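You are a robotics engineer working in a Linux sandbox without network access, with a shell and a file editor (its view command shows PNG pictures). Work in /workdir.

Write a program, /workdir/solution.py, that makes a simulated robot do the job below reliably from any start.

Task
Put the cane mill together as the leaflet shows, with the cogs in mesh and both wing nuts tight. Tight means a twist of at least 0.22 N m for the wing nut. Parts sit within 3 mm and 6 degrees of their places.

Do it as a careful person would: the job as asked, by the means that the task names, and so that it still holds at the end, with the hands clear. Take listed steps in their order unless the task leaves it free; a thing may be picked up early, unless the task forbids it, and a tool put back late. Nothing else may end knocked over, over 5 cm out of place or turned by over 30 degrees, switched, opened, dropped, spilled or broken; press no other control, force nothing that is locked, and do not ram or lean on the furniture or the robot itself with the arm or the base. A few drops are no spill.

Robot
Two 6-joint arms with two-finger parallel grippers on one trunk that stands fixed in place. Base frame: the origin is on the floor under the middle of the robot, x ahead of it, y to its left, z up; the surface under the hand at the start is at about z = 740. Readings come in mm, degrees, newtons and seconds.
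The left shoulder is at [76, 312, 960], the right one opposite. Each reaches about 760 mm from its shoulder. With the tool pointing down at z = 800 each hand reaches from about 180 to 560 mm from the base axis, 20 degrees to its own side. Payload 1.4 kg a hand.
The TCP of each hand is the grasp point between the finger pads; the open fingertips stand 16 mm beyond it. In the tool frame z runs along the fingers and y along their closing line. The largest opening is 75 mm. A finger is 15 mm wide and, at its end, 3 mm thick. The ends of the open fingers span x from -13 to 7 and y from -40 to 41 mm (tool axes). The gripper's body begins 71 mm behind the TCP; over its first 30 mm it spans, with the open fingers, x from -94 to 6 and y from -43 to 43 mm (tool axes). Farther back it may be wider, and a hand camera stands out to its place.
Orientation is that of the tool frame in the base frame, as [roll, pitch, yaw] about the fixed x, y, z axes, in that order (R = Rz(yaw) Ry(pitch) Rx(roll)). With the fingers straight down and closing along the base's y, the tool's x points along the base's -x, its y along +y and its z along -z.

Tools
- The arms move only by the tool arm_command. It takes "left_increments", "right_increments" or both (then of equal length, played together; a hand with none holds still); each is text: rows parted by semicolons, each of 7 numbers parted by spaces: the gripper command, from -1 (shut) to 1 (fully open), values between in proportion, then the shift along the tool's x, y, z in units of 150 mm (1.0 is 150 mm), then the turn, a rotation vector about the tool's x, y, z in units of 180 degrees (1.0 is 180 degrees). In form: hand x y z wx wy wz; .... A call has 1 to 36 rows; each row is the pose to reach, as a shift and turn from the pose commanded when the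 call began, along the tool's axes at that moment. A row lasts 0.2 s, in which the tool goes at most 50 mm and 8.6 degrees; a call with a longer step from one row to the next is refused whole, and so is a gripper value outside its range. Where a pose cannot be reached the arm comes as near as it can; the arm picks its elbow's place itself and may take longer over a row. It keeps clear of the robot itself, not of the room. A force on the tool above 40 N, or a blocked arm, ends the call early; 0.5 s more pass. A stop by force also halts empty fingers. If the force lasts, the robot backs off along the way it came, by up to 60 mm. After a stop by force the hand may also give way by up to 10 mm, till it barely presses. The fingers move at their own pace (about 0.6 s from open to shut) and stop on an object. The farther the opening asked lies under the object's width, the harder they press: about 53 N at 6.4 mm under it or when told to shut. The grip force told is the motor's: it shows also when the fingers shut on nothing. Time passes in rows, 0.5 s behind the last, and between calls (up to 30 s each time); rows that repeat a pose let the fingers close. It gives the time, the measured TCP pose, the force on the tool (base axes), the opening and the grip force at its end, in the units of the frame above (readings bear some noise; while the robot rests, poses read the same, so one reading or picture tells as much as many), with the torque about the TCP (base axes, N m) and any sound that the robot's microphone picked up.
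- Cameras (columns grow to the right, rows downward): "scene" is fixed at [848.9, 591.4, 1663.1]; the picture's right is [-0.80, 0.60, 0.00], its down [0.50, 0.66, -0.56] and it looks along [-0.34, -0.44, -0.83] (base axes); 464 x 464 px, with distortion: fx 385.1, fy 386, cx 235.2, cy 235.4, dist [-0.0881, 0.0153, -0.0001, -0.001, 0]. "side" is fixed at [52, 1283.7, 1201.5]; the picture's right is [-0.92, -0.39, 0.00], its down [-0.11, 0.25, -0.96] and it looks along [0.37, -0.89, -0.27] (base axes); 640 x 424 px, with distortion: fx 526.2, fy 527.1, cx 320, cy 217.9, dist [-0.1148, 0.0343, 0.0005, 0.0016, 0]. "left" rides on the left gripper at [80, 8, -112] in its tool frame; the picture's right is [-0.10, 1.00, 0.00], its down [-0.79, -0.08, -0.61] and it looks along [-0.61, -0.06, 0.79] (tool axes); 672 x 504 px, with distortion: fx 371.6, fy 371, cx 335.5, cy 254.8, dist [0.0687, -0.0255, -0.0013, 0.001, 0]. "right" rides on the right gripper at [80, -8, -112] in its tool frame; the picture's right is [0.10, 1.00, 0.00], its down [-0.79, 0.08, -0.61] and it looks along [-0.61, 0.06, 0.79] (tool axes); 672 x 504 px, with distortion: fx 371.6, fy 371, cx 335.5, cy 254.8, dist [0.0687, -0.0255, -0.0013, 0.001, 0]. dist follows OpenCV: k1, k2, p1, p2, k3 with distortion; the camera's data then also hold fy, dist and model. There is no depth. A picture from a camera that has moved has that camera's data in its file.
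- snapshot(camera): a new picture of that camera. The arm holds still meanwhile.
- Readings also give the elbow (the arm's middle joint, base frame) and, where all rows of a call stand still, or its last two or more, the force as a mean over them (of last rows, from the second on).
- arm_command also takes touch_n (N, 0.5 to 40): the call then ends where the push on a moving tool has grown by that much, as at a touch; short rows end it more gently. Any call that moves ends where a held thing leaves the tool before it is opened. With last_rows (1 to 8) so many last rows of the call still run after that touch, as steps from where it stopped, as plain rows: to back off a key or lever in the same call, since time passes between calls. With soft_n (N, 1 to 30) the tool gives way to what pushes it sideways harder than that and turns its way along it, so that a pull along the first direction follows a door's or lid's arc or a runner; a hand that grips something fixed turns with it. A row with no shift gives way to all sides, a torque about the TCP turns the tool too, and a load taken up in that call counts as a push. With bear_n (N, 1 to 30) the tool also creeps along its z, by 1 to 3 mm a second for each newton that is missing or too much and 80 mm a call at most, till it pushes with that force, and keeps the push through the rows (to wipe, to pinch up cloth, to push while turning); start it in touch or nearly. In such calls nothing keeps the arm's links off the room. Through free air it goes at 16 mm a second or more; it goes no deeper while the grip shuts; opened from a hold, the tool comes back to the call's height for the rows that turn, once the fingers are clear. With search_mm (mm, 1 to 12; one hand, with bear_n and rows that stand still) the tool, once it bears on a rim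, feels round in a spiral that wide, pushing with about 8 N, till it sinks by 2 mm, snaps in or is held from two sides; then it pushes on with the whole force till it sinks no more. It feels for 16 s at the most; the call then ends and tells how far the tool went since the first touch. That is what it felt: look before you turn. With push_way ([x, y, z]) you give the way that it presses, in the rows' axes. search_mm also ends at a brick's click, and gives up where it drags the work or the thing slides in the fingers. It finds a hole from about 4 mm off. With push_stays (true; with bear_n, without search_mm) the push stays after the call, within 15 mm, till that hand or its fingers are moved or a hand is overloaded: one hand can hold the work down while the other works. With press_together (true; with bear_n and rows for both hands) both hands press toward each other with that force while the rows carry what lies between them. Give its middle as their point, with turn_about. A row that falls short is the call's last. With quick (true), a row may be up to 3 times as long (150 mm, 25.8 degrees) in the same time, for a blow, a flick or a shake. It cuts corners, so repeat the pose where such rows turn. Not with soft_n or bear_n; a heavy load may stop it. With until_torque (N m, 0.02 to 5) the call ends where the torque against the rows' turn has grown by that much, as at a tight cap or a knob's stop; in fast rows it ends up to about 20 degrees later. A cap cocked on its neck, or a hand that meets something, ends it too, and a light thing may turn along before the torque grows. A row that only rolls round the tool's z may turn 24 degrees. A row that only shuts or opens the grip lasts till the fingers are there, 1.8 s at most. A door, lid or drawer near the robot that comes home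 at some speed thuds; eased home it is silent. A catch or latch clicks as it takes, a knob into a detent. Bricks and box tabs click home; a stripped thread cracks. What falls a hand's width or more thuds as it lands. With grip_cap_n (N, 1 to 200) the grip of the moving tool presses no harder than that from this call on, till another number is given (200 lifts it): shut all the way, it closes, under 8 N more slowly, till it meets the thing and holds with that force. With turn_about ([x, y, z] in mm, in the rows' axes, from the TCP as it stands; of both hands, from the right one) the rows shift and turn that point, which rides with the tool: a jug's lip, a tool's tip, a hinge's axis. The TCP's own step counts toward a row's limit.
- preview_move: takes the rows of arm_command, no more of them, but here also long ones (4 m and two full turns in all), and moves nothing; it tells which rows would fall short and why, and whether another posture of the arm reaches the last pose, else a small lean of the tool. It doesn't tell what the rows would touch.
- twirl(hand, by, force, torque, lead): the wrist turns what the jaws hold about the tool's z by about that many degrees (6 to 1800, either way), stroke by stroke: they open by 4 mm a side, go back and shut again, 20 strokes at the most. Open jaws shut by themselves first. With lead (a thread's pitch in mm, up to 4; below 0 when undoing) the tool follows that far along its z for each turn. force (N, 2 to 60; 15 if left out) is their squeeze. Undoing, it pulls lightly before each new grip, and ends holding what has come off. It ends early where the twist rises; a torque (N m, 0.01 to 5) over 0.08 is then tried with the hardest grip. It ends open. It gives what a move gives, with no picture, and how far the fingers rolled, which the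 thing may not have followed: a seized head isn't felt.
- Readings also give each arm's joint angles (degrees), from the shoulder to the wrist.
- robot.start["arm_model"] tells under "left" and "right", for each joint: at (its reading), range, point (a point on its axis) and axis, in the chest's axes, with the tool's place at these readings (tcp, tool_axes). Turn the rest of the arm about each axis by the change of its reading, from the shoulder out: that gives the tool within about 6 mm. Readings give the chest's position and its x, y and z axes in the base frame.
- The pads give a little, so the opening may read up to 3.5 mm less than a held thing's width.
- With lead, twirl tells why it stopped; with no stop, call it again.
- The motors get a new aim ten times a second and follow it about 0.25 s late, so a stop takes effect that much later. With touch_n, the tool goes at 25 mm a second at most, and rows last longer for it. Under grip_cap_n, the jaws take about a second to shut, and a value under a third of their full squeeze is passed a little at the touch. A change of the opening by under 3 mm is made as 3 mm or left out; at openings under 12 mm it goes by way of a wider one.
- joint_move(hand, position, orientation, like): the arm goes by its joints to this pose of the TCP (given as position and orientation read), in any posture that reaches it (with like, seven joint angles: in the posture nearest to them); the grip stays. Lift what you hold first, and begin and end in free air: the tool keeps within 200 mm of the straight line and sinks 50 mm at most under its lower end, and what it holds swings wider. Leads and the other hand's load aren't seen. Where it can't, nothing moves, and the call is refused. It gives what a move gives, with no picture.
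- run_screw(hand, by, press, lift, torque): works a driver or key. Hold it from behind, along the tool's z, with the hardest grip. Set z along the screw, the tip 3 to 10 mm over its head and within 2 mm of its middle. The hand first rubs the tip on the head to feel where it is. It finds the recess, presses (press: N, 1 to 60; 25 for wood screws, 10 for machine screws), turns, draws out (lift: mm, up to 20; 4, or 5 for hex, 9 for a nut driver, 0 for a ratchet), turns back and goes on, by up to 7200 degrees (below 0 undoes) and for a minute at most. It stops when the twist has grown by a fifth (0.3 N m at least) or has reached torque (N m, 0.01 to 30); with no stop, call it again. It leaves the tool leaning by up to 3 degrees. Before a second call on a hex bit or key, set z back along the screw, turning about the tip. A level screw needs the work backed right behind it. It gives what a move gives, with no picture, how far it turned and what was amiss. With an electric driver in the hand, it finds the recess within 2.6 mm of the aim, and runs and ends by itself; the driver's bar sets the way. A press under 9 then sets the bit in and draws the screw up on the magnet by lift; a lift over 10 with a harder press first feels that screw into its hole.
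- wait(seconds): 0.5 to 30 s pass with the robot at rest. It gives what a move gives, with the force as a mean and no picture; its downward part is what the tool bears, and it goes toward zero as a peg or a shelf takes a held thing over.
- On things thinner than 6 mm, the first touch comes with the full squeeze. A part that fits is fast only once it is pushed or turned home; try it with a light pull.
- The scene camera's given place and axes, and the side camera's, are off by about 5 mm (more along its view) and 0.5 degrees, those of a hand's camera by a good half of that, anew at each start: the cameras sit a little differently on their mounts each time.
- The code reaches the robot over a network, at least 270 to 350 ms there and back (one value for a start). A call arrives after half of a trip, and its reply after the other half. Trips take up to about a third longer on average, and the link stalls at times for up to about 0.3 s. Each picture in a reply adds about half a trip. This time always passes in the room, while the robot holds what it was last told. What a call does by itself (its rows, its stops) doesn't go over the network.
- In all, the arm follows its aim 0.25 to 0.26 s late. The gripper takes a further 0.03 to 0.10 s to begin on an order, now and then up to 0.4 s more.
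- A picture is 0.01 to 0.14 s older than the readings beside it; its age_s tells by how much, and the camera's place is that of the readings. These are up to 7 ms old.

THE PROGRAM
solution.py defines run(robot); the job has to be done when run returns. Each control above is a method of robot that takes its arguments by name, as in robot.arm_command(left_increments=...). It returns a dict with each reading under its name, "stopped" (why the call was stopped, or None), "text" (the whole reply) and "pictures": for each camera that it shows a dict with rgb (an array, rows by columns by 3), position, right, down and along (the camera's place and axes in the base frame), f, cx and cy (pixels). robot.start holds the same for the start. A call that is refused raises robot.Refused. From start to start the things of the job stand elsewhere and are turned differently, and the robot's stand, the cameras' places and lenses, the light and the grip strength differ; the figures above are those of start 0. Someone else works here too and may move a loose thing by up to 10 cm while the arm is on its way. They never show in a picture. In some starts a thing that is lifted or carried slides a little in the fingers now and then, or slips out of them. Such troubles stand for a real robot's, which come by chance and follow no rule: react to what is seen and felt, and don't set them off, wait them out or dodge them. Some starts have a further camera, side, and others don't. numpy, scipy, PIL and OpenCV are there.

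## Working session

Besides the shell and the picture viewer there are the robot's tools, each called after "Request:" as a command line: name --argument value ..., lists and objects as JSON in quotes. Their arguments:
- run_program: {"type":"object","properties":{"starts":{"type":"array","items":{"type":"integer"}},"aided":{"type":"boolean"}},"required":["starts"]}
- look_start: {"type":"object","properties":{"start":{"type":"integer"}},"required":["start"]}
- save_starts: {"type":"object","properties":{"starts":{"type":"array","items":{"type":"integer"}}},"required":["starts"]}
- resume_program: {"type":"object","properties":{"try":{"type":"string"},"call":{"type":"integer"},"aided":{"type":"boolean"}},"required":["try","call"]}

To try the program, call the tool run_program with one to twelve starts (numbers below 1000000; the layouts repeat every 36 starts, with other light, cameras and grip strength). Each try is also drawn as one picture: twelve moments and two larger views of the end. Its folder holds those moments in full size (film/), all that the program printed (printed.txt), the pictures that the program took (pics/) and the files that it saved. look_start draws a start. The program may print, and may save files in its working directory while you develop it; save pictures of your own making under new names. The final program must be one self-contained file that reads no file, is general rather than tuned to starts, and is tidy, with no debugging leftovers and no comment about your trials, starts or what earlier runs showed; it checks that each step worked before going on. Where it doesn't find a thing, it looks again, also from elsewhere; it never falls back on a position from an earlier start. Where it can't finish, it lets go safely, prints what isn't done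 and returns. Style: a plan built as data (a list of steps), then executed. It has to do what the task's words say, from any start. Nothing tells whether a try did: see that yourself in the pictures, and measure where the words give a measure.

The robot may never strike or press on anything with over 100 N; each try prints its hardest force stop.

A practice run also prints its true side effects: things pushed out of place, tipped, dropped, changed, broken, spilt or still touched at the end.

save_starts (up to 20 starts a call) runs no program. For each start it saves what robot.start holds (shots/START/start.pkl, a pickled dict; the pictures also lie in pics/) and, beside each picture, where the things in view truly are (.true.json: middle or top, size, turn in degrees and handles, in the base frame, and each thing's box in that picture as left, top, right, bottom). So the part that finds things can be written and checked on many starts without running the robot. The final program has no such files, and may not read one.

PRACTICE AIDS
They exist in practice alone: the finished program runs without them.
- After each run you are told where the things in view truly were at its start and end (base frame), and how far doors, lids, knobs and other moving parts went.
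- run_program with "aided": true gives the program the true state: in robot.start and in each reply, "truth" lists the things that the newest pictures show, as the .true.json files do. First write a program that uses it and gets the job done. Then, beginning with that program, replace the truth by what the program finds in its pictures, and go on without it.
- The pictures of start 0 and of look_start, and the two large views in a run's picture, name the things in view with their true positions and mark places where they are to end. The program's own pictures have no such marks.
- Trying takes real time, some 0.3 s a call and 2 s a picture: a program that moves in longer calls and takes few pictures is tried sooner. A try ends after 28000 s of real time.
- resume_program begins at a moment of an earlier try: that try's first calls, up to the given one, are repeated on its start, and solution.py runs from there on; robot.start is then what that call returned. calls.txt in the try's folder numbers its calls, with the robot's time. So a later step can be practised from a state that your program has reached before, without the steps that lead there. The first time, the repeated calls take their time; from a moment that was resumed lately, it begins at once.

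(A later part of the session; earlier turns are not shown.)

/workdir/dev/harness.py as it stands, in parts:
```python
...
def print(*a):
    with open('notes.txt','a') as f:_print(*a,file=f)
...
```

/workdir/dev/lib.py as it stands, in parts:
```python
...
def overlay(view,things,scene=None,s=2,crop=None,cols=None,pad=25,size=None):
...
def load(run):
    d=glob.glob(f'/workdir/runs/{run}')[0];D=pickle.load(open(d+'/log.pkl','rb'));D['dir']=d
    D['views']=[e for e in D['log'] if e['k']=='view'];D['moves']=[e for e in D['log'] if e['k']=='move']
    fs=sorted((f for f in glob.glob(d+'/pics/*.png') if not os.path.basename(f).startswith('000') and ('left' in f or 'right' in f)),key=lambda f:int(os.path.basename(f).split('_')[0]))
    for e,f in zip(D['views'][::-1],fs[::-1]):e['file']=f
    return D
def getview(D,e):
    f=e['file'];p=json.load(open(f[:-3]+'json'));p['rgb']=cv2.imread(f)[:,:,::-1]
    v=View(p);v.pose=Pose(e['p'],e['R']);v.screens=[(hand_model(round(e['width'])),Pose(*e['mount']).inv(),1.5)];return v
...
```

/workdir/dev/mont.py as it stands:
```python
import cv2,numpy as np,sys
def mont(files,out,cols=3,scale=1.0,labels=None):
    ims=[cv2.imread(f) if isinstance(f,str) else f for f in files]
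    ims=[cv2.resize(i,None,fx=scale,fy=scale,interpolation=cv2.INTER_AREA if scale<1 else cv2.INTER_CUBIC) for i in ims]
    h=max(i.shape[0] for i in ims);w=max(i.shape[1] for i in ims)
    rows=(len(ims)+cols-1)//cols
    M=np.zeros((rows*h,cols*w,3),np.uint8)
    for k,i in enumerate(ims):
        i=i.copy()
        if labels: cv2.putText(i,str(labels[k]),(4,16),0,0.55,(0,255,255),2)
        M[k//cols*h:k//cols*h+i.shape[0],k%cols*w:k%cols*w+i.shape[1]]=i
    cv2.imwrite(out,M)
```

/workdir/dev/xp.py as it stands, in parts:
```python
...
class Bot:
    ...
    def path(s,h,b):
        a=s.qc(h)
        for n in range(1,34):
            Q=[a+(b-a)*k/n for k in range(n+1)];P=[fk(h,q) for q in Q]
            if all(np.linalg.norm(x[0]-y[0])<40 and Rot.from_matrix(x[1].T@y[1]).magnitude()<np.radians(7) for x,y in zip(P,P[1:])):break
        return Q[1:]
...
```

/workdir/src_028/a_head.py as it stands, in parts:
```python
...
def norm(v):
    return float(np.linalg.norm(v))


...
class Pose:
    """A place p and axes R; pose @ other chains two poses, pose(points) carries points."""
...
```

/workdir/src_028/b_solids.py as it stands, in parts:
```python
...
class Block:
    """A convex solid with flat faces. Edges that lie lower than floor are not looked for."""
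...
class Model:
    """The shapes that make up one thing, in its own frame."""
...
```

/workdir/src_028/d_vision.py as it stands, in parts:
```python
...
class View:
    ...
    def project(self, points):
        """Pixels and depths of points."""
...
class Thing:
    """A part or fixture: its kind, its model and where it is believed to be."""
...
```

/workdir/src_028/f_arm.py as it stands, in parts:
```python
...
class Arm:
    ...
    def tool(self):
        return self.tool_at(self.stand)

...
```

```bash
cd /workdir; cut -c1-190 runs/028_start2/notes.txt | head -70; echo; cut -c1-150 runs/028_start8/notes.txt | head -150
```

```text
    36 95 sought [522.6  52.1 740. ]
    38 99 sought [522.6  52.1 740. ] 0.3 790.7 -450.5 738.8 0.0 0.4 791.0 -449.9 753.7 90.0 0.6 790.3 -456.8 747.2 72.0 0.4 785.1 -400.6 758.7 180.0
    43 112 examined bush -0.1 [ 781.6 -454.3  753. ] 72.0 -0.1 72.0 -0.1 72.0 -0.1 90.0 -0.1 24.0 -0.1 90.0
    47 125 examined bush -0.1 [ 798.2 -404.4  746.3] 72.0 -0.1 90.0 -0.1 72.0 -0.1 90.0 -0.1 90.0 -0.1 72.0
    49 133 sought [640. 150. 740.] 0.4 778.6 -395.3 740.4 0.0 0.3 780.6 -391.6 759.7 180.0
    54 145 examined bush -0.1 [ 790.5 -380.9  749.6] 90.0 -0.1 90.0 -0.1 72.0 -0.1 90.0 -0.1 90.0 -0.1 90.0
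    56 153 sought [380. 150. 740.] 0.6 405.9 333.9 740.6 0.0 0.4 420.3 343.4 753.3 90.0 0.5 420.8 341.2 749.5 72.0 0.3 409.0 336.5 759.2 180.0
    60 163 examined bush 0.4 [410.8 334.4 736.5] 0.1 0.4 0.0 0.4 72.0 0.4 75.0 0.4 12.0 0.4 12.0
    60 163 strainer
    60 163 plan True right 4.9 [ 3.7  3.3 -8.7] 0.0 0.0 18.0
    62 174 far 0.0 [ 570.7 -343.3  738.4]
strainer: the strainer is not where it was
    62 174 strainer
    67 184 examined strainer 0.1 [ 582.7 -337.7  766.6] 90.0 0.1 90.0 0.1 90.0 0.1 90.0 0.1 90.0 0.1 90.0
    69 190 sought [ 570.7 -343.3  740. ] 0.5 638.4 -370.6 739.8 0.1 0.4 613.1 -377.1 760.6 90.0 0.4 641.9 -369.7 763.8 180.0
    73 201 examined strainer 0.6 [ 653.6 -366.5  734. ] 0.4 0.6 0.0 0.5 1.0 0.5 1.0 0.3 180.0 0.2 177.0
    73 201 plan True right 6.0 [ 4.3  3.8 -8.2] 0.0 0.0 21.0
    75 210 far 0.6 [ 651.2 -365.6  733. ]
    77 213 near 0.4 [ 650.6 -365.1  733.4]
    82 224 took 42.3 [ 0.   0.6 -1.9] [-0.  -0.   0.7]
    86 238 staged [-0.9  4.4 37.7] [0.8 0.  0.3] F [-1.8 -1.5  0.3]
    89 241 looked [-0.5  1.6 22.3] [ 0.2  0.4 -0.2] F [0.8 0.1 1.1]
    91 248 aimed 0.6 0.0 [-3.1  2.6 23.2] [0.4 1.  0.1] F [-0.9 -0.2 -0.3]
    92 250 sunk [ 0.5 -0.9  7.5] [-0.8 -0.3  0. ] F [-2.  -2.3  1.5]
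    93 252 pressed [ 1.2 -0.9 -1.7] [-0.9 -0.6  0. ] F [1.1 0.6 3.1]
    97 256 left [-0.8 -0.6 -0.8 -0.3  0.4  0. ] 0.7 0.1 0.0 0.0 0.6 0.1
    97 256 left lower bush
    97 256 plan True left 4.0 [ 2.5 -0.8 -9.7] 0.0 0.0 17.0
    99 268 far 0.5 [436.1 419.9 737.4]
    101 270 near 0.5 [435.2 418.5 738.6]
    108 283 took 26.7 [-0.4  0.  -1.1] [-2.2 -0.8 -2.9]
    114 304 staged [ -1.5 -17.8  44.4] [ 0.5 -0.4  0.1] F [-3.8  1.7 -1.5]
    118 309 looked [-0.2 -0.5 20.4] [ 1.  -0.3  0.1] F [-1.   0.   0.5]
    120 316 aimed 0.7 6.0 [ 1.7  3.3 23. ] [ 1.9 -0.8  0. ] F [ 0.5  0.4 -0.8]
    121 318 sunk [ 0.1 -0.9 10. ] [ 0.4 -0.2 -0. ] F [ 0.8 -0.4  0.3]
    122 320 pressed [-0.2 -1.5  3.8] [ 0.2 -0.1 -0.1] F [-2.3  0.9  6. ]
    126 323 left [ 0.1 -0.   0.9  0.3 -0.3 -0. ] 0.5 0.2 0.3 0.2 0.4 0.1
    126 323 middle lower bush
    126 323 plan True left 4.6 [ 3.  -1.6 -9.4] 0.0 0.0 17.0
    129 339 far 0.5 [403.5 335.2 738.5]
    131 341 near 0.5 [402.6 334.8 739.7]
    137 353 took 26.7 [-0.3  0.6 -2.4] [-0.5 -0.1 -0. ]
middle lower bush: the bush has slipped out of the fingers
    140 362 middle lower bush
    145 371 examined bush 0.0 [406.7 312.5 853.7] 0.6 -0.0 92.0 -0.0 90.0 -0.0 90.0 -0.0 72.0 -0.0 72.0
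    147 377 sought [406.1 331.6 740. ] 0.5 370.2 328.1 739.6 0.0 0.4 385.6 324.9 749.0 72.0 0.5 374.7 327.1 759.2 180.0
    151 387 examined bush 0.4 [376.9 327.  734.2] 0.1 0.4 0.0 0.3 90.0 0.3 180.0 0.3 72.0 0.3 17.0
    151 387 plan True left 5.0 [ 3.7 -2.  -9.1] 0.0 0.0 17.0
    153 401 far 0.5 [494.4 337.1 737.9]
    155 404 near 0.4 [492.6 335.8 739.1]
    161 416 took 26.4 [-1.   0.1 -2.3] [ 0.  -0.  -0.8]
    165 429 staged [-1.   0.9 31.5] [ 0.8 -0.4 -0.3] F [-0.4 -0.3  1.5]
    168 432 looked [-1.   0.4 21.2] [-0.9  0.2  0. ] F [-2.9  1.5 -0.1]
    171 441 aimed 0.3 3.0 [ 2.   3.3 22.7] [-0.3 -0.5 -0.2] F [-0.1  0.1 -0.1]
    172 443 sunk [ 0.1 -0.9  8.8] [-1.6  0.2 -0.2] F [-1.3  0.5  0.6]
    173 445 pressed [-0.5 -1.7  0.9] [-2.   0.4 -0.2] F [-0.1 -0.3  5.3]
    177 448 left [-0.6 -0.   1.1 -0.   0.1 -0. ] 0.5 0.1 0.3 0.1 0.4 0.2
    177 448 right lower bush
    177 448 plan True left 7.0 [ 4.  -1.3 -9.1] 0.0 0.0 17.0
    180 464 far 0.3 [371.3 328.2 728.8]
    182 466 near 0.3 [377.3 327.1 729.6]
    189 480 took 26.1 [ 0.2 -0.4 -2.2] [1.6 0.3 1.7]
right lower bush: the bush has slipped out of the fingers
    192 488 right lower bush
    197 497 examined bush 0.1 [389.1 333.  753.3] 72.1 0.1 72.0 0.1 72.0 0.1 0.0 0.0 90.0 0.0 90.0
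    199 503 sought [378. 330. 740.] 0.5 510.9 61.0 773.1 0.0 0.4 406.7 329.1 759.1 180.0
    203 516 examined bush 0.4 [533.6  47.  766.2] 49.1 0.4 52.0 0.4 72.0 0.3 50.0 0.3 72.0 0.3 0.0
right lower bush: no hand can carry the bush to its place
    203 516 right lower bush
right lower bush: no hand can carry the bush to its place

    39 103 sought [511.5  39.8 740. ] 0.5 593.1 261.9 755.1 90.0
    43 113 examined post 0.4 [598.7 267.9 732.8] 79.5 0.3 74.0 0.3 100.0 0.3 101.0 0.3 107.0 0.2 90.0
    43 113 strainer
    43 113 plan True right 4.5 [ 3.2  2.7 -9.1] 0.0 0.0 18.0
    45 123 far 0.6 [ 529.8 -346.7  736.9]
    47 126 near 0.6 [ 529.4 -346.2  737.9]
    53 138 took 42.4 [-0.2  0.5 -1.2] [-1.3  0.2 -2.6]
    57 153 staged [-1.   1.3 33.6] [-0.1 -0.3  0.2] F [-3.  -2.8 -0.3]
    60 156 looked [-0.2  0.  17.6] [-0.  -0.1  0.2] F [0.1 0.4 0.8]
    61 161 aimed 0.5 3.0 [-1.8  2.4 18.8] [0.5 0.2 0.2] F [-2.1 -1.5 -0.3]
    62 163 sunk [ 1.2 -0.5  6.3] [-0.4 -0.7  0.2] F [-1.6 -1.5  0.3]
    63 165 pressed [ 1.4 -1.4  0.9] [-0.7 -0.8  0.2] F [-1.2  0.8  6.2]
    67 168 left [-0.1 -0.6 -1.  -0.4  0.3  0. ] 0.7 0.1 0.1 0.1 0.6 0.2
    67 168 left lower bush
    67 168 plan True left 4.1 [ 2.4 -0.9 -9.7] 0.0 0.0 17.0
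    69 184 far 0.5 [380.7 430.7 737.5]
    71 187 near 0.5 [379.6 429.  738.9]
    77 199 took 26.4 [-0.1  0.9 -1.8] [-0.   0.  -0.5]
    83 224 staged [ -0.7 -17.4  44.9] [ 0.3 -0.5  0.5] F [-3.1  2.  -0.1]
    87 229 looked [ 0.6 -1.7 19.5] [-0.9  0.2  0.1] F [-3.   1.7 -0.2]
    88 233 aimed 0.5 2.0 [ 1.6  2.7 20.3] [0.  0.1 0.2] F [-2.4  1.1 -0.8]
    89 236 sunk [ 0.3 -0.6 10.2] [-1.1  0.6  0.2] F [0.1 0.5 1.5]
    90 237 pressed [ 0.7 -1.4  7.5] [-1.4  0.5  0.1] F [ 1.7 -0.4  7.7]
    94 241 looked [-0.7 -0.5 16.5] [-0.4  0.1 -0. ] F [ 4.3 -2.5 -1.4]
    96 248 aimed 0.6 2.0 [ 1.   1.9 16. ] [ 0.1 -0.3 -0.1] F [ 1.3  0.2 -0.1]
    97 250 sunk [-0.3 -0.6  8.5] [-0.6  0.1  0. ] F [-1.7  0.2  0.6]
    98 252 pressed [-0.  -1.8  5.3] [-0.9 -0.  -0.1] F [-2.7  1.   5. ]
    99 253 home [-0.1 -0.5  7.5] [-0.1 -0.2  0. ] F [ 2.3 -1.7  4.1]
    103 257 looked [-1.3  0.3 21.1] [ 0.3 -0.1  0.1] F [-0.1  0.  -0.1]
    106 267 aimed 0.3 2.0 [ 0.3  2.9 21.8] [ 0.9 -0.5  0.2] F [ 0.9 -0.5  0.1]
    107 269 sunk [-1.  -1.  10.1] [-0.3 -0.1  0. ] F [-2.6  0.8  0.4]
    108 271 pressed [-0.8 -1.4  7.3] [-0.4 -0.2  0. ] F [-2.8  1.   5.9]
    112 275 looked [-0.7  0.1 18.1] [-0.5  0.1  0.2] F [-0.1 -0.2 -0.6]
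    114 282 aimed 0.4 2.0 [ 2.3  2.3 19.3] [-0.1 -0.6  0. ] F [1.4 0.7 0.1]
    115 284 sunk [ 0.7 -0.5  9.7] [-1.  -0.1  0. ] F [-0.5  0.7  0.8]
    116 286 pressed [ 0.7 -0.6  6.8] [-1.1 -0.1  0.1] F [-0.3  0.   6.4]
      stopped it fell short []
    118 304 searched [ 0.5 -0.3  9.7] [0.9 0.6 0.3] F [-3.3  0.5 -0.5]
    122 308 looked [ 2.  -1.3 18.2] [-0.1  0.2 -0.2] F [-3.6  1.4  0.1]
    124 314 aimed 0.4 2.0 [ 0.8  4.5 19.2] [1.2 0.7 0.2] F [-2.3  1.  -2.1]
    125 317 sunk [-0.8  0.2  8.9] [0.  1.2 0.2] F [-2.4  1.6  1. ]
    126 318 pressed [-0.5 -0.1  7.3] [-0.2  1.2  0.2] F [-0.8 -0.3  6.4]
    130 322 looked [ 1.8 -1.5 19.2] [-0.3 -0.1 -0. ] F [ 4.4 -3.1 -1.2]
    131 326 aimed 0.6 2.0 [ 1.5  1.3 19. ] [0.4 0.1 0.1] F [-0.4  0.2 -1.2]
    132 328 sunk [-0.  -2.   8.5] [-0.7  0.6  0.2] F [-0.7  0.7  0.1]
    133 330 pressed [-0.1 -2.2  5.3] [-0.8  0.6  0.2] F [-2.2 -0.2  6.2]
    134 332 home [ 0.5 -1.1  7.1] [-0.2 -0.   0. ] F [ 2.3 -0.6  4.5]
    138 336 looked [ 0.3  0.4 20.3] [ 0.  -0.2 -0.2] F [ 0.7 -0.3  0.1]
    139 340 aimed 0.4 2.0 [ 3.5  4.7 22.9] [ 0.8 -0.9 -0.4] F [-2.8  1.5  0.6]
    140 342 sunk [ 2.2  1.2 10.9] [-0.4 -0.5 -0.4] F [-2.3  2.1  2.9]
    141 344 pressed [2.  0.9 9.7] [-0.5 -0.5 -0.4] F [-2.2  1.   6.1]
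    145 348 looked [-1.1 -1.6 15.7] [-1.   0.3 -0.2] F [ 3.  -2.6 -0.9]
    146 352 aimed 0.3 2.0 [-0.4  1.7 14.9] [-0.2  0.2 -0.2] F [-1.   0.8 -0.9]
    147 354 sunk [-0.6  0.6 10.3] [-0.6  0.3 -0.2] F [ 0.6 -0.2  1.4]
    148 356 pressed [-0.5 -1.2  5. ] [-1.1  0.3 -0.3] F [1.1 0.1 7.6]
    149 357 home [-0.7 -0.5  7.2] [ 0.1 -0.1 -0.1] F [ 1.3 -0.2  3.7]
    153 361 looked [-0.9  0.6 21.7] [0.2 0.2 0.2] F [-0.5  0.2  0.9]
    154 365 aimed 0.7 2.0 [ 2.9  3.2 22. ] [ 0.7 -0.8  0.1] F [-1.   0.7 -0.2]
    155 368 sunk [ 0.7 -0.8 10. ] [-0.5 -0.2  0.1] F [-3.4  1.6  1.2]
    156 369 pressed [ 0.6 -1.4  7.4] [-0.7 -0.1  0. ] F [-3.   1.   6.7]
    160 373 looked [-0.1 -0.4 19.4] [-0.2 -0.1  0.2] F [ 3.4 -1.9 -0.5]
    162 380 aimed 0.4 2.0 [ 1.3  3.2 17. ] [ 0.7 -0.4  0.3] F [ 0.2  0.3 -0.5]
    163 382 sunk [0.6 1.1 8.7] [ 0.  -0.1  0.2] F [-2.9  0.3  2.3]
    164 384 pressed [0.5 0.9 7.3] [-0.1 -0.1  0.3] F [-0.1  0.3  6.4]
      stopped it fell short []
    166 402 searched [-0.3 -0.7  7.1] [-2.4  0.2  0.1] F [ 0.9 -1.8  1. ]
left lower bush: the bush does not go into its place
    172 420 down [-3.2 -4.8 -0.8] [-0.7  0.6  0. ] F [-0.6  1.5  8.3]
    175 424 rests 0.5 [-4.9  2.7  1.6 -0.1 -0.  -4.7]
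    176 426 left lower bush
    176 426 plan True left 3.9 [ 2.4 -0.9 -9.7] 0.0 0.0 17.0
    178 434 far 0.6 [347.2  45.1 741. ]
    180 437 near 0.5 [345.   45.3 741.2]
    186 450 took 26.4 [-0.3 -0.8 -2.9] [-0.6 -0.8 -1.5]
    190 460 staged [ -2.3 -16.9  44.7] [ 0.1 -0.4  0. ] F [-3.   0.9 -0.1]
    194 465 looked [ 0.2  1.5 19.8] [-0.4 -0.1  0. ] F [-2.5  0.9  0.4]
    196 472 aimed 0.4 4.0 [ 1.5  3.1 20.9] [-0.1 -0.4 -0.1] F [-2.1  0.8 -1. ]
    197 474 sunk [-0.  -0.4  9.9] [-1.2  0.1 -0. ] F [-2.1  1.3  1.2]
    198 476 pressed [ 0.1 -1.   8.3] [-1.4  0.  -0.1] F [-0.2  0.5  6.3]
    202 480 looked [-1.3  1.  18.1] [-0.4 -0.3  0.4] F [ 3.7 -2.2 -1.1]
    204 487 aimed 0.1 4.0 [ 1.5  3.1 17.8] [ 0.1 -1.1  0.2] F [ 0.   0.5 -0.6]
    205 489 sunk [-0.4 -0.4  7.6] [-1.  -0.5  0.3] F [-3.7  2.2  1.3]
    206 491 pressed [-0.1 -0.8  6.5] [-1.2 -0.5  0.2] F [-1.8  0.6  6.4]
    207 492 home [ 0.4 -0.   8.5] [-0.  -0.5  0.1] F [ 2.4 -1.5  3.9]
    211 496 looked [-2.1  0.5 20.1] [0.2 0.  0.4] F [-0.4  1.  -0.3]
    212 500 aimed 0.2 3.0 [ 0.3  3.1 21.1] [ 0.7 -0.6  0.2] F [-0.7  0.   0.2]
    213 503 sunk [-1.4 -0.8 10.4] [-0.5 -0.1  0.3] F [-3.5  0.8  0.7]
    214 504 pressed [-1.2 -1.3  8.7] [-0.6 -0.1  0.2] F [-1.   0.6  6.7]
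    218 508 looked [-2.2 -2.1 20.2] [-0.7  0.1  0.4] F [-1.1 -0.2  1. ]
    221 518 aimed 1.1 4.0 [ 3.6  4.7 23.4] [ 0.6 -1.3  0.3] F [ 1.5 -1.5 -0.8]
    222 521 sunk [ 1.5  0.6 11. ] [-0.6 -0.7  0.4] F [-1.6  0.9  1.7]
    223 522 pressed [ 1.6 -0.2  9.2] [-0.8 -0.7  0.3] F [-2.7  1.9  5.8]
      stopped it fell short []
    225 541 searched [ 2.1 -1.  11.4] [-3.2  3.3  0.9] F [0.  0.3 1.1]
    229 545 looked [ 1.9 -2.  17.3] [-0.6  0.3 -0.2] F [ 3.7 -3.  -1.6]
    230 549 aimed 0.4 4.0 [ 0.9  3.5 18.3] [0.6 0.7 0.1] F [ 1.2 -0.6 -0.1]
    231 551 sunk [-0.4 -0.1  8. ] [-0.5  1.1 -0. ] F [-2.1  0.9  3. ]
    232 553 pressed [-0.4 -0.8  6.7] [-0.6  1.   0. ] F [-2.   0.8  5.5]
    233 554 home [ 0.5 -0.2  8.7] [ 0.2  0.1 -0.1] F [ 3.3 -1.6  4.3]
    237 558 looked [-0.6 -1.1 20.1] [ 0.   0.3 -0. ] F [-0.9  0.1  0.2]
    239 565 aimed 0.4 4.0 [ 1.3  1.8 21.1] [ 0.7 -0.2 -0.1] F [ 0.  -0.1 -0.8]
    240 567 sunk [-0.1 -1.1 11.5] [-0.3  0.3 -0.1] F [-1.  -0.8  0.5]
    241 569 pressed [ 0.1 -1.6  8.8] [-0.5  0.2 -0.1] F [-3.1  2.6  6.6]
      stopped it fell short []
    243 587 searched [-0.2 -2.5 12.1] [-0.5  2.7  0.4] F [1.1 0.6 0.7]
    247 591 looked [ 1.5 -1.6 18.8] [-0.8  0.3  0. ] F [ 3.9 -2.  -0.3]
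    248 595 aimed 0.6 4.0 [ 2.2  2.8 18.3] [ 0.2  0.2 -0. ] F [ 0.9  0.1 -0.8]
    249 597 sunk [ 0.5 -0.8  8.1] [-0.9  0.7  0.1] F [-2.9  1.7  0.7]
    250 599 pressed [ 0.7 -1.4  6.5] [-1.1  0.7  0. ] F [-4.4  1.6  6. ]
    251 601 home [ 0.9 -0.3  8.7] [ 0.1 -0.2 -0.1] F [ 3.1 -1.5  3.5]
    255 604 looked [ 0.4 -0.3 22. ] [ 0.  -0.1  0. ] F [-0.3  0.2  0.7]
    256 609 aimed 0.5 4.0 [ 0.4  3.8 22.9] [0.9 0.  0.1] F [-1.2  0.8 -1.4]
    257 611 sunk [-1.6 -0.5 10. ] [-0.3  0.6  0.2] F [-3.7  1.7  2.4]
    258 613 pressed [-1.3 -1.   8.8] [-0.7  0.6  0.1] F [-0.8 -0.3  7.2]
      stopped it fell short []
    260 631 searched [ 0.1 -1.6 11.7] [0.8 0.  0.6] F [-2.9  1.7 -0.6]
    264 635 looked [ 0.5  0.7 19.7] [ 0.3 -0.   0.1] F [-4.7  2.6  1. ]
    265 639 aimed 0.4 4.0 [ 2.3  1.7 20.5] [ 0.4 -0.5  0. ] F [-1.   1.  -1.2]
    266 642 sunk [ 1.1 -1.6 10.3] [-0.6 -0.1 -0. ] F [-3.   0.9  1.6]
    267 643 pressed [ 1.1 -2.   9. ] [-0.8 -0.1 -0. ] F [-0.7  1.7  6.7]
    271 647 looked [ 1.5 -0.3 21. ] [-0.2 -0.2  0. ] F [ 2.8 -1.6 -0.6]
    272 651 aimed 0.3 4.0 [ 2.2  4.8 22.2] [ 0.9 -0.2  0.1] F [-0.2  0.8 -0.6]
    273 654 sunk [-0.3  0.1  8.2] [-0.6  0.5  0.1] F [-2.7  1.2  1.3]
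    274 656 pressed [-0.1 -0.3  6.4] [-0.8  0.5  0.1] F [-2.1  0.2  5.3]
    275 657 home [0.1 0.5 8.7] [-0.  -0.   0.1] F [ 0.5 -0.6  3.3]
left lower bush: the bush does not go into its place
    281 675 down [-3.1 -4.6 -0.5] [-0.9  0.7 -0.3] F [-1.1 -0.2  6.5]
    284 678 rests 0.5 [-5.3  1.5  1.5 -0.  -0.   1.9]
    285 681 left lower bush
    285 681 plan True left 4.0 [ 2.4 -0.9 -9.7] 0.0 0.0 17.0
    287 687 far 0.5 [345.8  43.  740.7]
    289 690 near 0.6 [343.7  43.6 740.8]
    295 702 took 26.0 [-0.3 -0.5 -2.1] [ 0.2  0.2 -0.1]
    299 712 staged [  2.  -15.7  48.2] [ 0.5 -0.3  0.3] F [-3.1  1.3 -0.8]
    303 717 looked [ 0.3  2.  24.4] [ 0.2 -0.3  0.2] F [ 3.4 -0.8 -0.5]
    306 727 aimed 0.5 3.0 [ 2.4  4.1 24.4] [ 0.7 -0.9 -0. ] F [-2.2  1.1 -2.1]
    307 729 sunk [ 0.2 -0.5  9.8] [-0.8 -0.1  0.1] F [-2.6  1.2  0.5]
    308 731 pressed [ 0.1 -1.8  6. ] [-1.2 -0.1  0.1] F [-2.2  1.1  5.5]
    309 733 home [ 0.2 -1.   8. ] [-0.4 -0.2 -0. ] F [ 2.2 -1.5  3.8]
    313 736 looked [-1.   0.5 19.8] [-0.1 -0.2  0.5] F [ 0.3 -0.5  0.7]
    314 741 aimed 0.4 2.0 [ 1.6  3.6 20.6] [ 0.6 -0.9  0.3] F [-2.2  0.7 -1.7]
    315 743 sunk [ 0.2  0.4 10.3] [-0.5 -0.4  0.4] F [-1.   0.5 -0.4]
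    316 745 pressed [-0.4 -1.   7.5] [-0.7 -0.3  0.4] F [-2.   0.8  5.7]
    320 749 looked [-1.5  0.1 17.9] [-0.5 -0.1  0.2] F [ 3.5 -1.2 -0.7]
    321 753 aimed 0.5 2.0 [-0.4  2.  18.8] [-0.2 -0.3  0.3] F [-2.1  1.3 -0.2]
    322 755 sunk [-1.2 -0.5  9.5] [-1.   0.   0.2] F [-2.3  0.8  0.9]
    323 757 pressed [-0.8 -1.3  5.2] [-1.4 -0.1  0.2] F [-1.5  0.2  4.7]
    324 758 home [-0.5 -0.6  7.1] [-0.1 -0.4  0.2] F [ 3.  -1.2  4.5]
    328 762 looked [-0.6  1.5 24. ] [ 0.4 -0.5  0.1] F [0.3 0.6 0.5]
    329 766 aimed 0.3 2.0 [ 3.3  4.  25.1] [ 0.7 -1.4 -0.1] F [-1.6  0.2 -0.2]
```

```bash
cd /workdir; cat dev/vw.py /tmp/p2.py dev/lg.py /tmp/p1.py; sed -n 150,230p runs/028_start8/notes.txt | cut -c1-150
```

```text
from lib import *
D=load(sys.argv[1]);calls=[int(c) for c in sys.argv[2].split(',')];size=int(sys.argv[3]) if len(sys.argv)>3 else 448;ims=[]
for c in calls:
    e=min(D['views'],key=lambda e:abs(e['call']-c));v=getview(D,e);T=things_of(e['things'] or [])
    im=overlay(v,T,s=size/672) if T and len(sys.argv)<5 else cv2.resize(v.rgb[:,:,::-1],None,fx=size/672,fy=size/672,interpolation=cv2.INTER_AREA);cv2.putText(im,str(e['call']),(4,16),0,.5,(0,255,255),1);ims.append(im)
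n=max(1,1400//size);ims+=[0*ims[0]]*(-len(ims)%n if len(ims)>n else 0)
cv2.imwrite('m0.png',np.vstack([np.hstack(ims[i:i+n]) for i in range(0,len(ims),n)]))
import sys;sys.path.insert(0,'/workdir/dev')
from lib import *
D=load(sys.argv[1]);ims=[];ims2=[]
for c in map(int,sys.argv[2].split(',')):
    e=min(D['views'],key=lambda e:abs(e['call']-c));v=getview(D,e);T=[t for t in things_of(e['things']) if t.kind in sys.argv[3].split(',')][-1:]
    t=T[0];uv=v.project(t.pose(t.model.middle))[0];r=float(sys.argv[4]) if len(sys.argv)>4 else 60;crop=(uv[0]-r,uv[1]-r,uv[0]+r,uv[1]+r)
    ims.append(overlay(v,T,crop=crop,size=280));v.rgb=np.uint8(255*(v.rgb/255.)**.6);ims2.append(overlay(v,[],crop=crop,size=280));v=getview(D,e)
    P=t.pose(visible_faces(v,t,[]));print(c,t.kind,edge_support([v],t,[]),sample(v.likeness(t.kind),v.project(P)[0]).mean(),np.median(sample(v.tints(),v.project(P)[0]),0),t.pose.p)
cv2.imwrite('m0.png',np.vstack([np.hstack(ims),np.hstack(ims2)]))
from lib import *
D=load(sys.argv[1]);a,b=int(sys.argv[2]),int(sys.argv[3]);B=Pose(*D['bed'])
np.set_printoptions(precision=1)
for e in D['log']:
    if a<=e['call']<=b:
        if e['k']=='view':print(e['call'],'view',os.path.basename(e['file']),e['caller'][-2:])
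        else:print(e['call'],round(e['t']),e['arm'][0],e['caller'][-2:],e['rows'],'at',B.inv()(e['tool']),'w',e['width'],'lead',e['sent']-e['q'],'bias',e['bias'],'F',np.array(e['force']),*[t[:60] for t in e['text']])
import sys;sys.path.insert(0,'/workdir/dev')
from lib import *
D=load(sys.argv[1]);a,b=int(sys.argv[2]),int(sys.argv[3])
np.set_printoptions(precision=1)
for e in D['moves']:
    if a<=e['call']<=b:print(e['call'],e['arm'][0],e['caller'][-2:],'q',e['q'],'sent',e['sent'],'tool',e['tool'],'own',own_weight(e['q'])[1:4],e['text'])
    329 766 aimed 0.3 2.0 [ 3.3  4.  25.1] [ 0.7 -1.4 -0.1] F [-1.6  0.2 -0.2]
    330 769 sunk [ 1.  -0.5  9.9] [-0.8 -0.7 -0.1] F [-3.4  1.5  0.3]
    331 771 pressed [ 0.5 -0.9  7.3] [-0.9 -0.5 -0. ] F [-0.1  0.7  5.6]
      stopped it fell short []
    333 789 searched [ 0.4 -0.6 10.2] [0.8 0.1 0.2] F [ 0.5 -0.6  1. ]
    337 793 looked [ 0.2  1.2 19.9] [ 0.5 -0.   0. ] F [-3.4  2.3 -0.3]
    338 797 aimed 0.3 2.0 [ 1.1  5.  21.2] [ 1.2 -0.1  0.2] F [ 1.  -1.5 -0.6]
    339 800 sunk [-0.3  0.2  9.1] [-0.1  0.3  0.1] F [-2.6  0.8 -0.7]
    340 801 pressed [-0.5 -0.2  7.5] [-0.3  0.4  0.1] F [-1.7  1.1  5.6]
    344 805 looked [-1.  -0.8 18.2] [-0.4  0.3 -0.1] F [ 4.3 -1.6 -0.2]
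    346 812 aimed 0.3 2.0 [ 1.1  1.3 17.9] [ 0.  -0.3 -0.1] F [0.  0.4 0.3]
    347 814 sunk [-0.5 -1.8  8.3] [-0.8  0.1 -0.1] F [-1.7  1.1  0. ]
    348 816 pressed [-0.4 -1.6  5.4] [-0.8  0.1 -0. ] F [-1.   0.3  5.9]
    349 818 home [ 0.2 -0.7  7.1] [-0.  -0.2 -0. ] F [ 2.2 -1.   4. ]
    353 821 looked [ 0.4  1.  23.4] [-0.2 -0.1 -0. ] F [ 0.2 -0.7  0.3]
    356 831 aimed 0.6 2.0 [ 3.7  5.6 28.1] [ 0.7 -1.  -0.2] F [-0.7  0.8  0. ]
    357 834 sunk [ 1.1  0.2 10.8] [-1.  -0.1 -0.1] F [-0.5  1.  -0.2]
    358 836 pressed [ 0.6 -0.8  7.8] [-1.4  0.  -0.1] F [ 0.1 -0.5  7.3]
    362 839 looked [-1.5 -1.5 14.7] [-0.4  0.1 -0. ] F [ 3.6 -1.9 -0.6]
    364 846 aimed 0.5 2.0 [-0.7  1.4 12.3] [ 0.2 -0.1  0. ] F [ 1.1 -1.1  0.1]
    365 848 sunk [-1.2  0.   7.7] [-0.2  0.1 -0. ] F [-4.   0.4 -0.2]
    366 850 pressed [-0.8 -0.9  4.9] [-0.6  0.  -0. ] F [-3.8  1.   5.2]
    367 851 home [-0.6 -0.5  5.1] [-0.5  0.   0. ] F [ 0.9 -0.8  9.6]
    368 853 home [-0.4 -0.9  4.1] [-0.2 -0.2  0. ] F [-0.9 -0.5 13.5]
    372 856 left [ 0.5  0.4  0.8  0.6 -0.1  0. ] 0.5 0.1 0.3 0.1 0.4 0.1
    372 856 middle lower bush
    372 856 plan True left 4.5 [ 3.  -1.7 -9.4] 0.0 0.0 17.0
    375 871 far 0.5 [516.4 423.1 737.2]
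    377 874 near 0.5 [516.5 422.9 736.8]
    383 887 took 26.8 [ 0.8 -0.6 -2.4] [-0.6 -0.1 -1. ]
    388 905 staged [-1.5 -0.3 29.4] [-0.3 -0.4  0.7] F [-3.9  2.5 -0.2]
    391 908 looked [-2.7  1.1 24. ] [-0.4  0.1  0.4] F [ 0.  -0.2  1.7]
    394 918 aimed 0.2 4.0 [ 2.6  4.6 26.3] [ 0.3 -1.3  0.1] F [-3.   1.6 -0.7]
    395 920 sunk [ 0.3  0.7 10.7] [-1.1 -0.4  0.2] F [-2.2  0.6  0.4]
    396 922 pressed [0.4 0.  9. ] [-1.3 -0.5  0.1] F [-0.5  0.4  6.4]
    400 926 looked [-3.2  1.6 17.4] [-0.4  0.2  0.1] F [ 3.9 -2.  -0.6]
    401 930 aimed 0.5 3.0 [ 1.   2.4 16.8] [-0.3 -0.9 -0.3] F [-0.4  0.1 -1.4]
    402 932 sunk [-0.1  0.5  9.3] [-0.8 -0.6 -0.2] F [-1.3  1.4 -0.1]
    403 934 pressed [-0.7 -2.   5.5] [-1.5 -0.5 -0.3] F [-2.3  1.7  5.5]
    404 936 home [-0.  -0.9  7.6] [-0.3 -0.5 -0.1] F [ 1.8 -0.2  4.4]
    408 939 looked [-2.7 -0.4 20.1] [-0.5 -0.   0.5] F [-1.5  0.7  0.3]
    411 949 aimed 0.2 3.0 [ 0.5  2.8 22. ] [ 0.2 -0.9  0.3] F [ 0.4 -0.7 -0.3]
    412 951 sunk [-1.4 -0.3  9.6] [-0.9 -0.3  0.4] F [-3.5  1.   0.6]
    413 953 pressed [-0.9 -0.9  7.5] [-1.1 -0.4  0.2] F [-3.4  1.9  6.4]
    417 957 looked [-2.  -0.  16.7] [-0.7  0.1  0.6] F [ 3.4 -2.4 -2. ]
    418 961 aimed 0.4 3.0 [ 2.9  1.8 17.9] [-0.4 -1.1  0.3] F [-0.3 -0.4 -0.6]
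    419 963 sunk [ 0.5 -1.7  7.7] [-1.4 -0.5  0.3] F [-3.7  3.2 -0.2]
    420 965 pressed [ 0.6 -2.3  5.6] [-1.6 -0.5  0.3] F [-2.8  1.5  5.7]
    421 966 home [ 0.2 -1.3  7.6] [-0.6 -0.6  0.3] F [ 2.2 -1.7  4.3]
    425 970 looked [-0.4  2.1 24.4] [ 0.1 -0.6  0.6] F [ 0.6 -0.8  0.4]
    426 974 aimed 0.3 3.0 [ 1.8  5.2 25.1] [ 0.7 -1.1  0.6] F [-2.   1.9 -0.3]
    427 977 sunk [-0.9  0.6  9.9] [-0.6 -0.3  0.7] F [-1.   0.2  1.1]
    428 979 pressed [-0.8 -0.5  7.5] [-1.  -0.3  0.6] F [-1.9  1.3  5.6]
    432 982 looked [-3.  -2.2 13.8] [-1.2  0.1  0.4] F [ 2.8 -1.8 -1.2]
    435 992 aimed 0.4 4.0 [ 0.5 -0.1 14.2] [-0.8 -0.8  0.3] F [ 0.9 -0.3  0.1]
    436 994 sunk [-0.4 -1.8  7.9] [-1.4 -0.5  0.3] F [-2.1  1.9 -0.4]
    437 996 pressed [-0.3 -2.1  5.1] [-1.5 -0.5  0.3] F [-2.1  1.8  6.4]
    441 999 left [-0.5  0.3  1.1  0.6 -0.1  0. ] 0.5 0.1 0.3 0.1 0.4 0.1
    441 999 right lower bush
    441 999 plan True left 6.5 [ 4.  -1.4 -9.1] 0.0 0.0 17.0
    443 1012 far 0.5 [560.8 362.1 736.5]
    445 1015 near 0.5 [560.4 360.5 736.7]
    451 1028 took 26.4 [ 0.3  0.7 -1.6] [-1.1  0.1 -1.6]
    456 1045 staged [-2.2  1.5 46.2] [-0.5 -0.1  0. ] F [-4.   2.9 -0.8]
    459 1049 looked [-3.1  1.5 20.5] [-1.   0.1  0.3] F [0.3 0.  0.7]
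    460 1053 aimed 0.6 5.0 [ 1.5  2.6 21.5] [-0.8 -1.1 -0.2] F [ 0.4  0.2 -0.4]
    461 1055 sunk [-0.4 -0.7 10.3] [-1.9 -0.5 -0.2] F [-3.4  1.3  0.6]
    462 1057 pressed [-0.3 -1.5  8. ] [-2.1 -0.5 -0.2] F [-2.6  1.8  5.7]
    466 1061 looked [-2.9 -0.7 14.5] [-1.1  0.3  0.1] F [ 4.9 -1.6 -0.2]
    469 1071 aimed 0.5 4.0 [ 1.7  2.  14.9] [-0.6 -0.8 -0.2] F [-0.7  0.5 -0.3]
    470 1072 sunk [0.8 0.2 9.4] [-1.1 -0.6 -0.3] F [-1.2  0.7  0.8]
    471 1074 pressed [ 0.2 -1.6  5.8] [-1.6 -0.4 -0.3] F [-1.2 -0.3  6.2]
    475 1078 left [ 0.4 -0.2  0.9 -0.3 -1.4  0. ] 0.5 0.3 0.3 0.1 0.4 0.1
    475 1078 right post
right post: no hand can carry the post to its place
    476 1086 right post
right post: no hand can carry the post to its place
    476 1086 right post
right post: no hand can carry the post to its place
    476 1086 right post
right post: no hand can carry the post to its place
```

View /workdir/runs/028_start8/film.png

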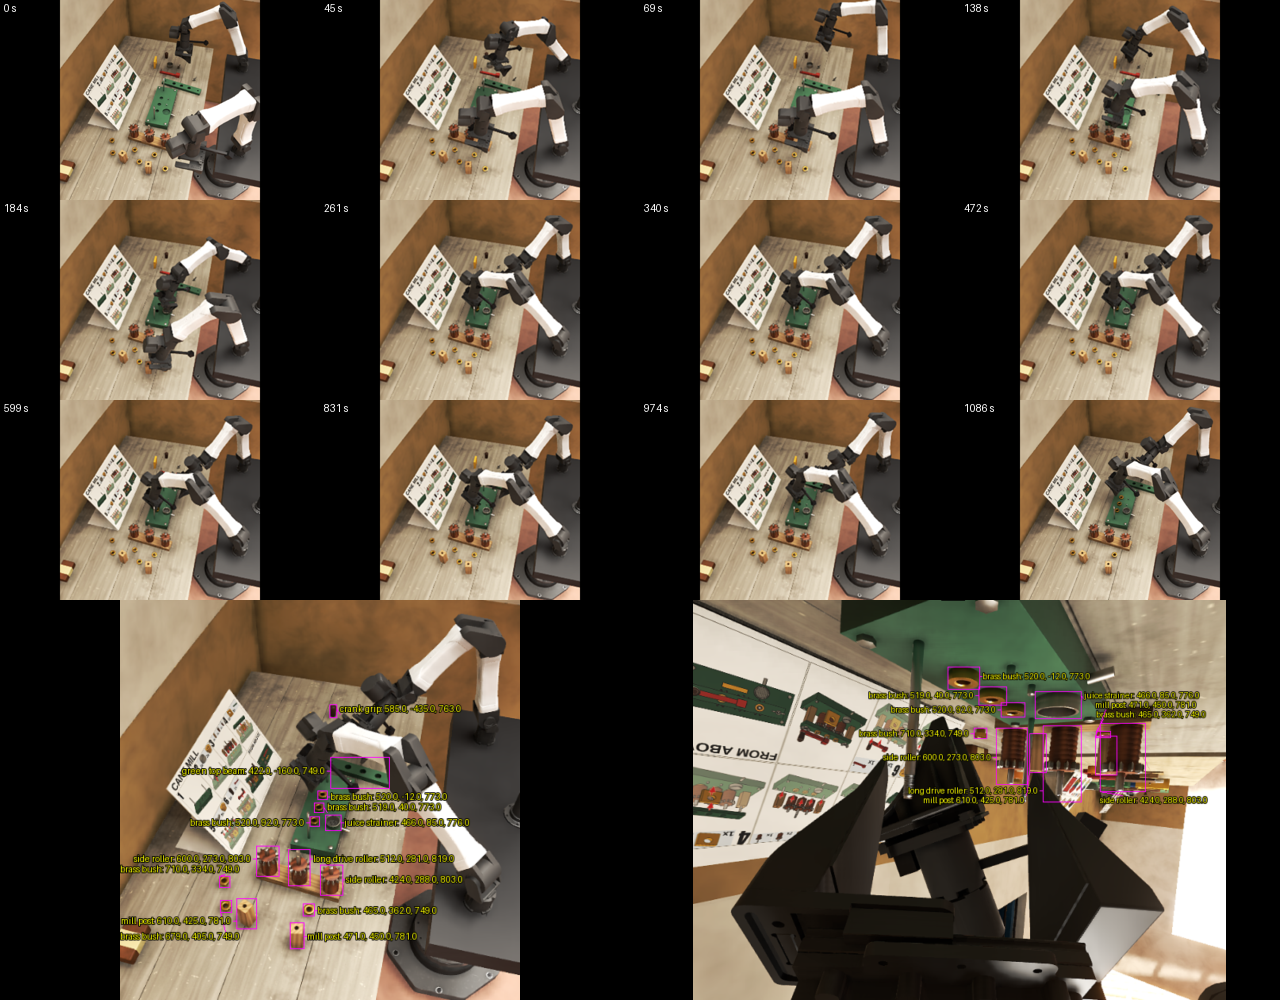

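```bash
cd /workdir/dev; python lg.py 028_start8 84 100 | cut -c1-230; python /tmp/p2.py 028_start8 86,87,93,94,371,372 bush 50
```

```text
84 228 l ['slide', 'follow'] 8 at [-51.3  -4.5  34.9] w 26.4 lead [ 0.3  1.7 -1.7  1.  -0.4  0.7] bias [ 0.  -0.1 -0.3 -0.   0.1  0.1] F [-4.2  1.7 -0.8]
85 229 l ['slide', 'follow'] 3 at [-51.3  -4.4  34. ] w 26.4 lead [ 0.3  1.7 -1.6  0.8 -0.4  0.7] bias [ 0.  -0.1 -0.3 -0.   0.1  0.1] F [-3.4  1.5 -0. ]
86 view 109_left.png ['look', 'picture']
87 view 110_right.png ['look', 'picture']
88 233 l ['feel_in', 'aim'] 9 at [-50.3  -1.2  34.9] w 26.4 lead [ 0.1 -0.2 -0.  -0.4  0.   0.2] bias [ 0.  -0.1 -0.3 -0.   0.1  0.1] F [-2.4  1.1 -0.8]
89 236 l ['feel_in', 'sink'] 7 at [-51.4  -4.1  24.9] w 26.4 lead [ 0.1  1.7 -0.2 -0.1  0.   0.1] bias [ 0.  -0.1 -0.3 -0.   0.1  0.1] F [0.1 0.5 1.5]
90 237 l ['feel_in', 'press'] 5 at [-51.   -4.7  22.2] w 26.4 lead [ 0.1  3.   1.   0.9 -0.1  0.1] bias [ 0.  -0.1 -0.3 -0.   0.1  0.1] F [ 1.7 -0.4  7.7]
91 239 l ['slide', 'follow'] 5 at [-51.1  -4.6  43.2] w 26.4 lead [ 0.1 -2.5 -0.4  0.2 -0.2 -0. ] bias [ 0.  -0.1 -0.3 -0.   0.1  0.1] F [-0.2 -0.4 -1.6]
92 241 l ['slide', 'follow'] 4 at [-51.5  -4.4  33.1] w 26.4 lead [ 0.1 -2.4  1.1 -1.1 -0.4  0.4] bias [ 0.  -0.1 -0.3 -0.   0.1  0.1] F [ 3.9 -1.9 -0.8]
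93 view 117_left.png ['look', 'picture']
94 view 118_right.png ['look', 'picture']
95 245 l ['feel_in', 'aim'] 9 at [-50.4  -2.7  30.6] w 26.4 lead [ 0.  -0.2 -0.4 -0.1 -0.1  0.1] bias [ 0.  -0.1 -0.3 -0.   0.1  0.1] F [ 0.3 -0.6 -1.1]
96 248 l ['feel_in', 'aim'] 9 at [-50.4  -2.6  30.6] w 26.0 lead [-0.  -0.1 -0.2 -0.3  0.1  0.1] bias [ 0.  -0.1 -0.3 -0.   0.1  0.1] F [ 1.3  0.2 -0.1]
97 250 l ['feel_in', 'sink'] 5 at [-51.5  -4.8  23.2] w 26.0 lead [ 0.1  1.6 -0.5  0.1  0.1  0.2] bias [ 0.  -0.1 -0.3 -0.   0.1  0.1] F [-1.7  0.2  0.6]
98 252 l ['feel_in', 'press'] 5 at [-51.2  -5.8  20. ] w 26.0 lead [-0.   3.1  0.4  1.4 -0.1  0.1] bias [ 0.  -0.1 -0.3 -0.   0.1  0.1] F [-2.7  1.   5. ]
99 253 l ['slide', 'follow'] 3 at [-51.4  -4.9  22.2] w 26.0 lead [-0.2  0.   1.6 -1.2 -0.6 -0.4] bias [ 0.  -0.1 -0.3 -0.   0.1  0.1] F [ 2.3 -1.7  4.1]
100 255 l ['slide', 'follow'] 5 at [-51.7  -4.9  44.8] w 26.0 lead [ 0.  -2.1 -0.6  0.2 -0.5 -0.3] bias [ 0.  -0.1 -0.3 -0.   0.1  0.1] F [-0.4 -0.4 -1.4]
86 bush (np.float64(0.338569248745527), np.float64(57.199999999999996)) 0.81715816 [ 0.29 -0.75 -0.7 ] [509.55  91.16 782.17]
87 bush (np.float64(0.2364703082038185), np.float64(89.50000000000003)) 0.43712303 [ 0.16 -0.76 -1.41] [509.55  91.16 782.17]
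93 bush (np.float64(0.43883801883828694), np.float64(60.79999999999999)) 0.7920651 [ 0.3  -0.75 -0.71] [510.74  92.43 779.17]
94 bush (np.float64(0.21877563125847843), np.float64(88.90000000000003)) 0.44909722 [ 0.18 -0.68 -1.45] [510.74  92.43 779.17]
371 bush (np.float64(0.244188378244207), np.float64(78.30000000000001)) 0.8047482 [ 0.29 -0.77 -0.46] [504.8   95.53 773.32]
372 bush (np.float64(0.18191519774119408), np.float64(89.50000000000004)) 0.3001046 [-0.01 -0.27 -0.57] [504.8   95.53 773.32]
```

View /workdir/dev/m0.png

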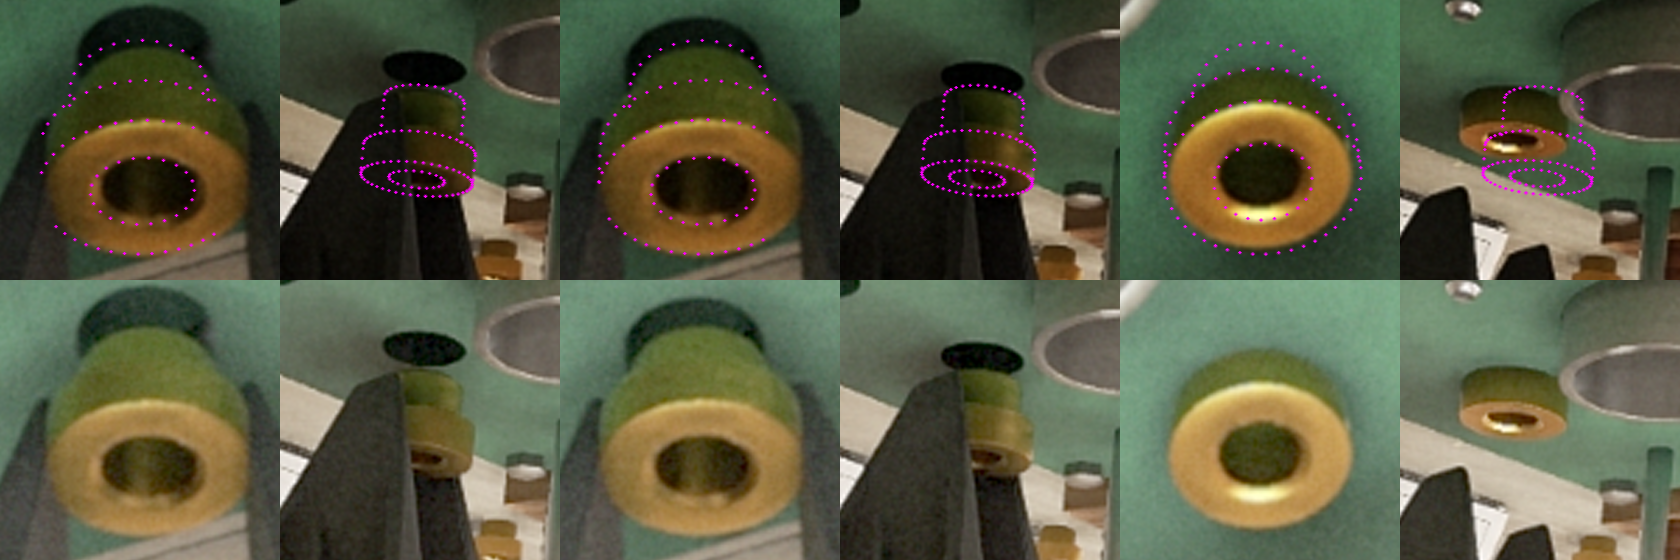

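```bash
cat > /tmp/p3.py <<'E'
import sys;sys.path.insert(0,'/workdir/dev')
from lib import *
ims=[]
for spec in sys.argv[1:]:
    run,c=spec.split(':');c=int(c);D=load(run)
    e=min(D['views'],key=lambda e:abs(e['call']-c));e2=min(D['views'],key=lambda e:abs(e['call']-c-1))
    v,w=getview(D,e),getview(D,e2);tool=v.pose@Pose(*e['mount']).inv();print(run,c,'mount',e['mount'][0],e['width'])
    hand=Thing('hand',tool,Model(*[Block([(x, side * (e['width'] / 2 + y), z) for z, *xs, thickness in FINGER[:2] for x in xs for y in (0, thickness)],step=1.5) for side in (-1,1)]))
    for u in (v,w):
        uv=u.project(tool((0,0,10)))[0];r=u.focal[0]*30/norm(tool.p-u.pose.p);u.rgb=np.uint8(255*(u.rgb/255.)**.6);u.screens=[]
        ims.append(overlay(u,[hand],crop=(uv[0]-r,uv[1]-r,uv[0]+r,uv[1]+r),size=350)[::-1,::-1][:350,:350])
ims+=[0*ims[0]]*(-len(ims)%4)
cv2.imwrite('/workdir/dev/m0.png',np.vstack([np.hstack(ims[i:i+4]) for i in range(0,len(ims),4)]))
E
cd /workdir; grep -m3 -n 'looked' runs/028_start{2,15,21}/notes.txt | cut -c1-80; python /tmp/p3.py 028_start8:86 028_start8:390 028_start2:117 028_start2:167
```

```text
runs/028_start2/notes.txt:22:    89 241 looked [-0.5  1.6 22.3] [ 0.2  0.4 -0.2]
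runs/028_start2/notes.txt:33:    118 309 looked [-0.2 -0.5 20.4] [ 1.  -0.3  0.1
runs/028_start2/notes.txt:53:    168 432 looked [-1.   0.4 21.2] [-0.9  0.2  0. 
runs/028_start15/notes.txt:7:    51 132 looked [ 1.9  1.4 18.9] [-0.2  0.  -0.3]
runs/028_start15/notes.txt:18:    79 201 looked [ 0.5 -0.1 22.4] [ 0.3  0.  -0. 
runs/028_start15/notes.txt:29:    106 269 looked [-2.1 -0.4 19.7] [-0.6  0.2  0.
runs/028_start21/notes.txt:7:    51 132 looked [ 0.8 -3.1 15.9] [-0.6 -0.4  0.5]
runs/028_start21/notes.txt:12:    59 145 looked [ 2.2 -2.1 16.2] [-0.3 -0.5  0.2
runs/028_start21/notes.txt:23:    86 211 looked [-0.  -1.1 20.4] [-0.5  0.2 -0.1
028_start8 86 mount [  79.09    7.96 -106.93] 26.4
028_start8 390 mount [  79.09    7.96 -106.93] 26.8
028_start2 117 mount [  80.16    8.7  -113.52] 26.7
028_start2 167 mount [  80.16    8.7  -113.52] 26.4
```

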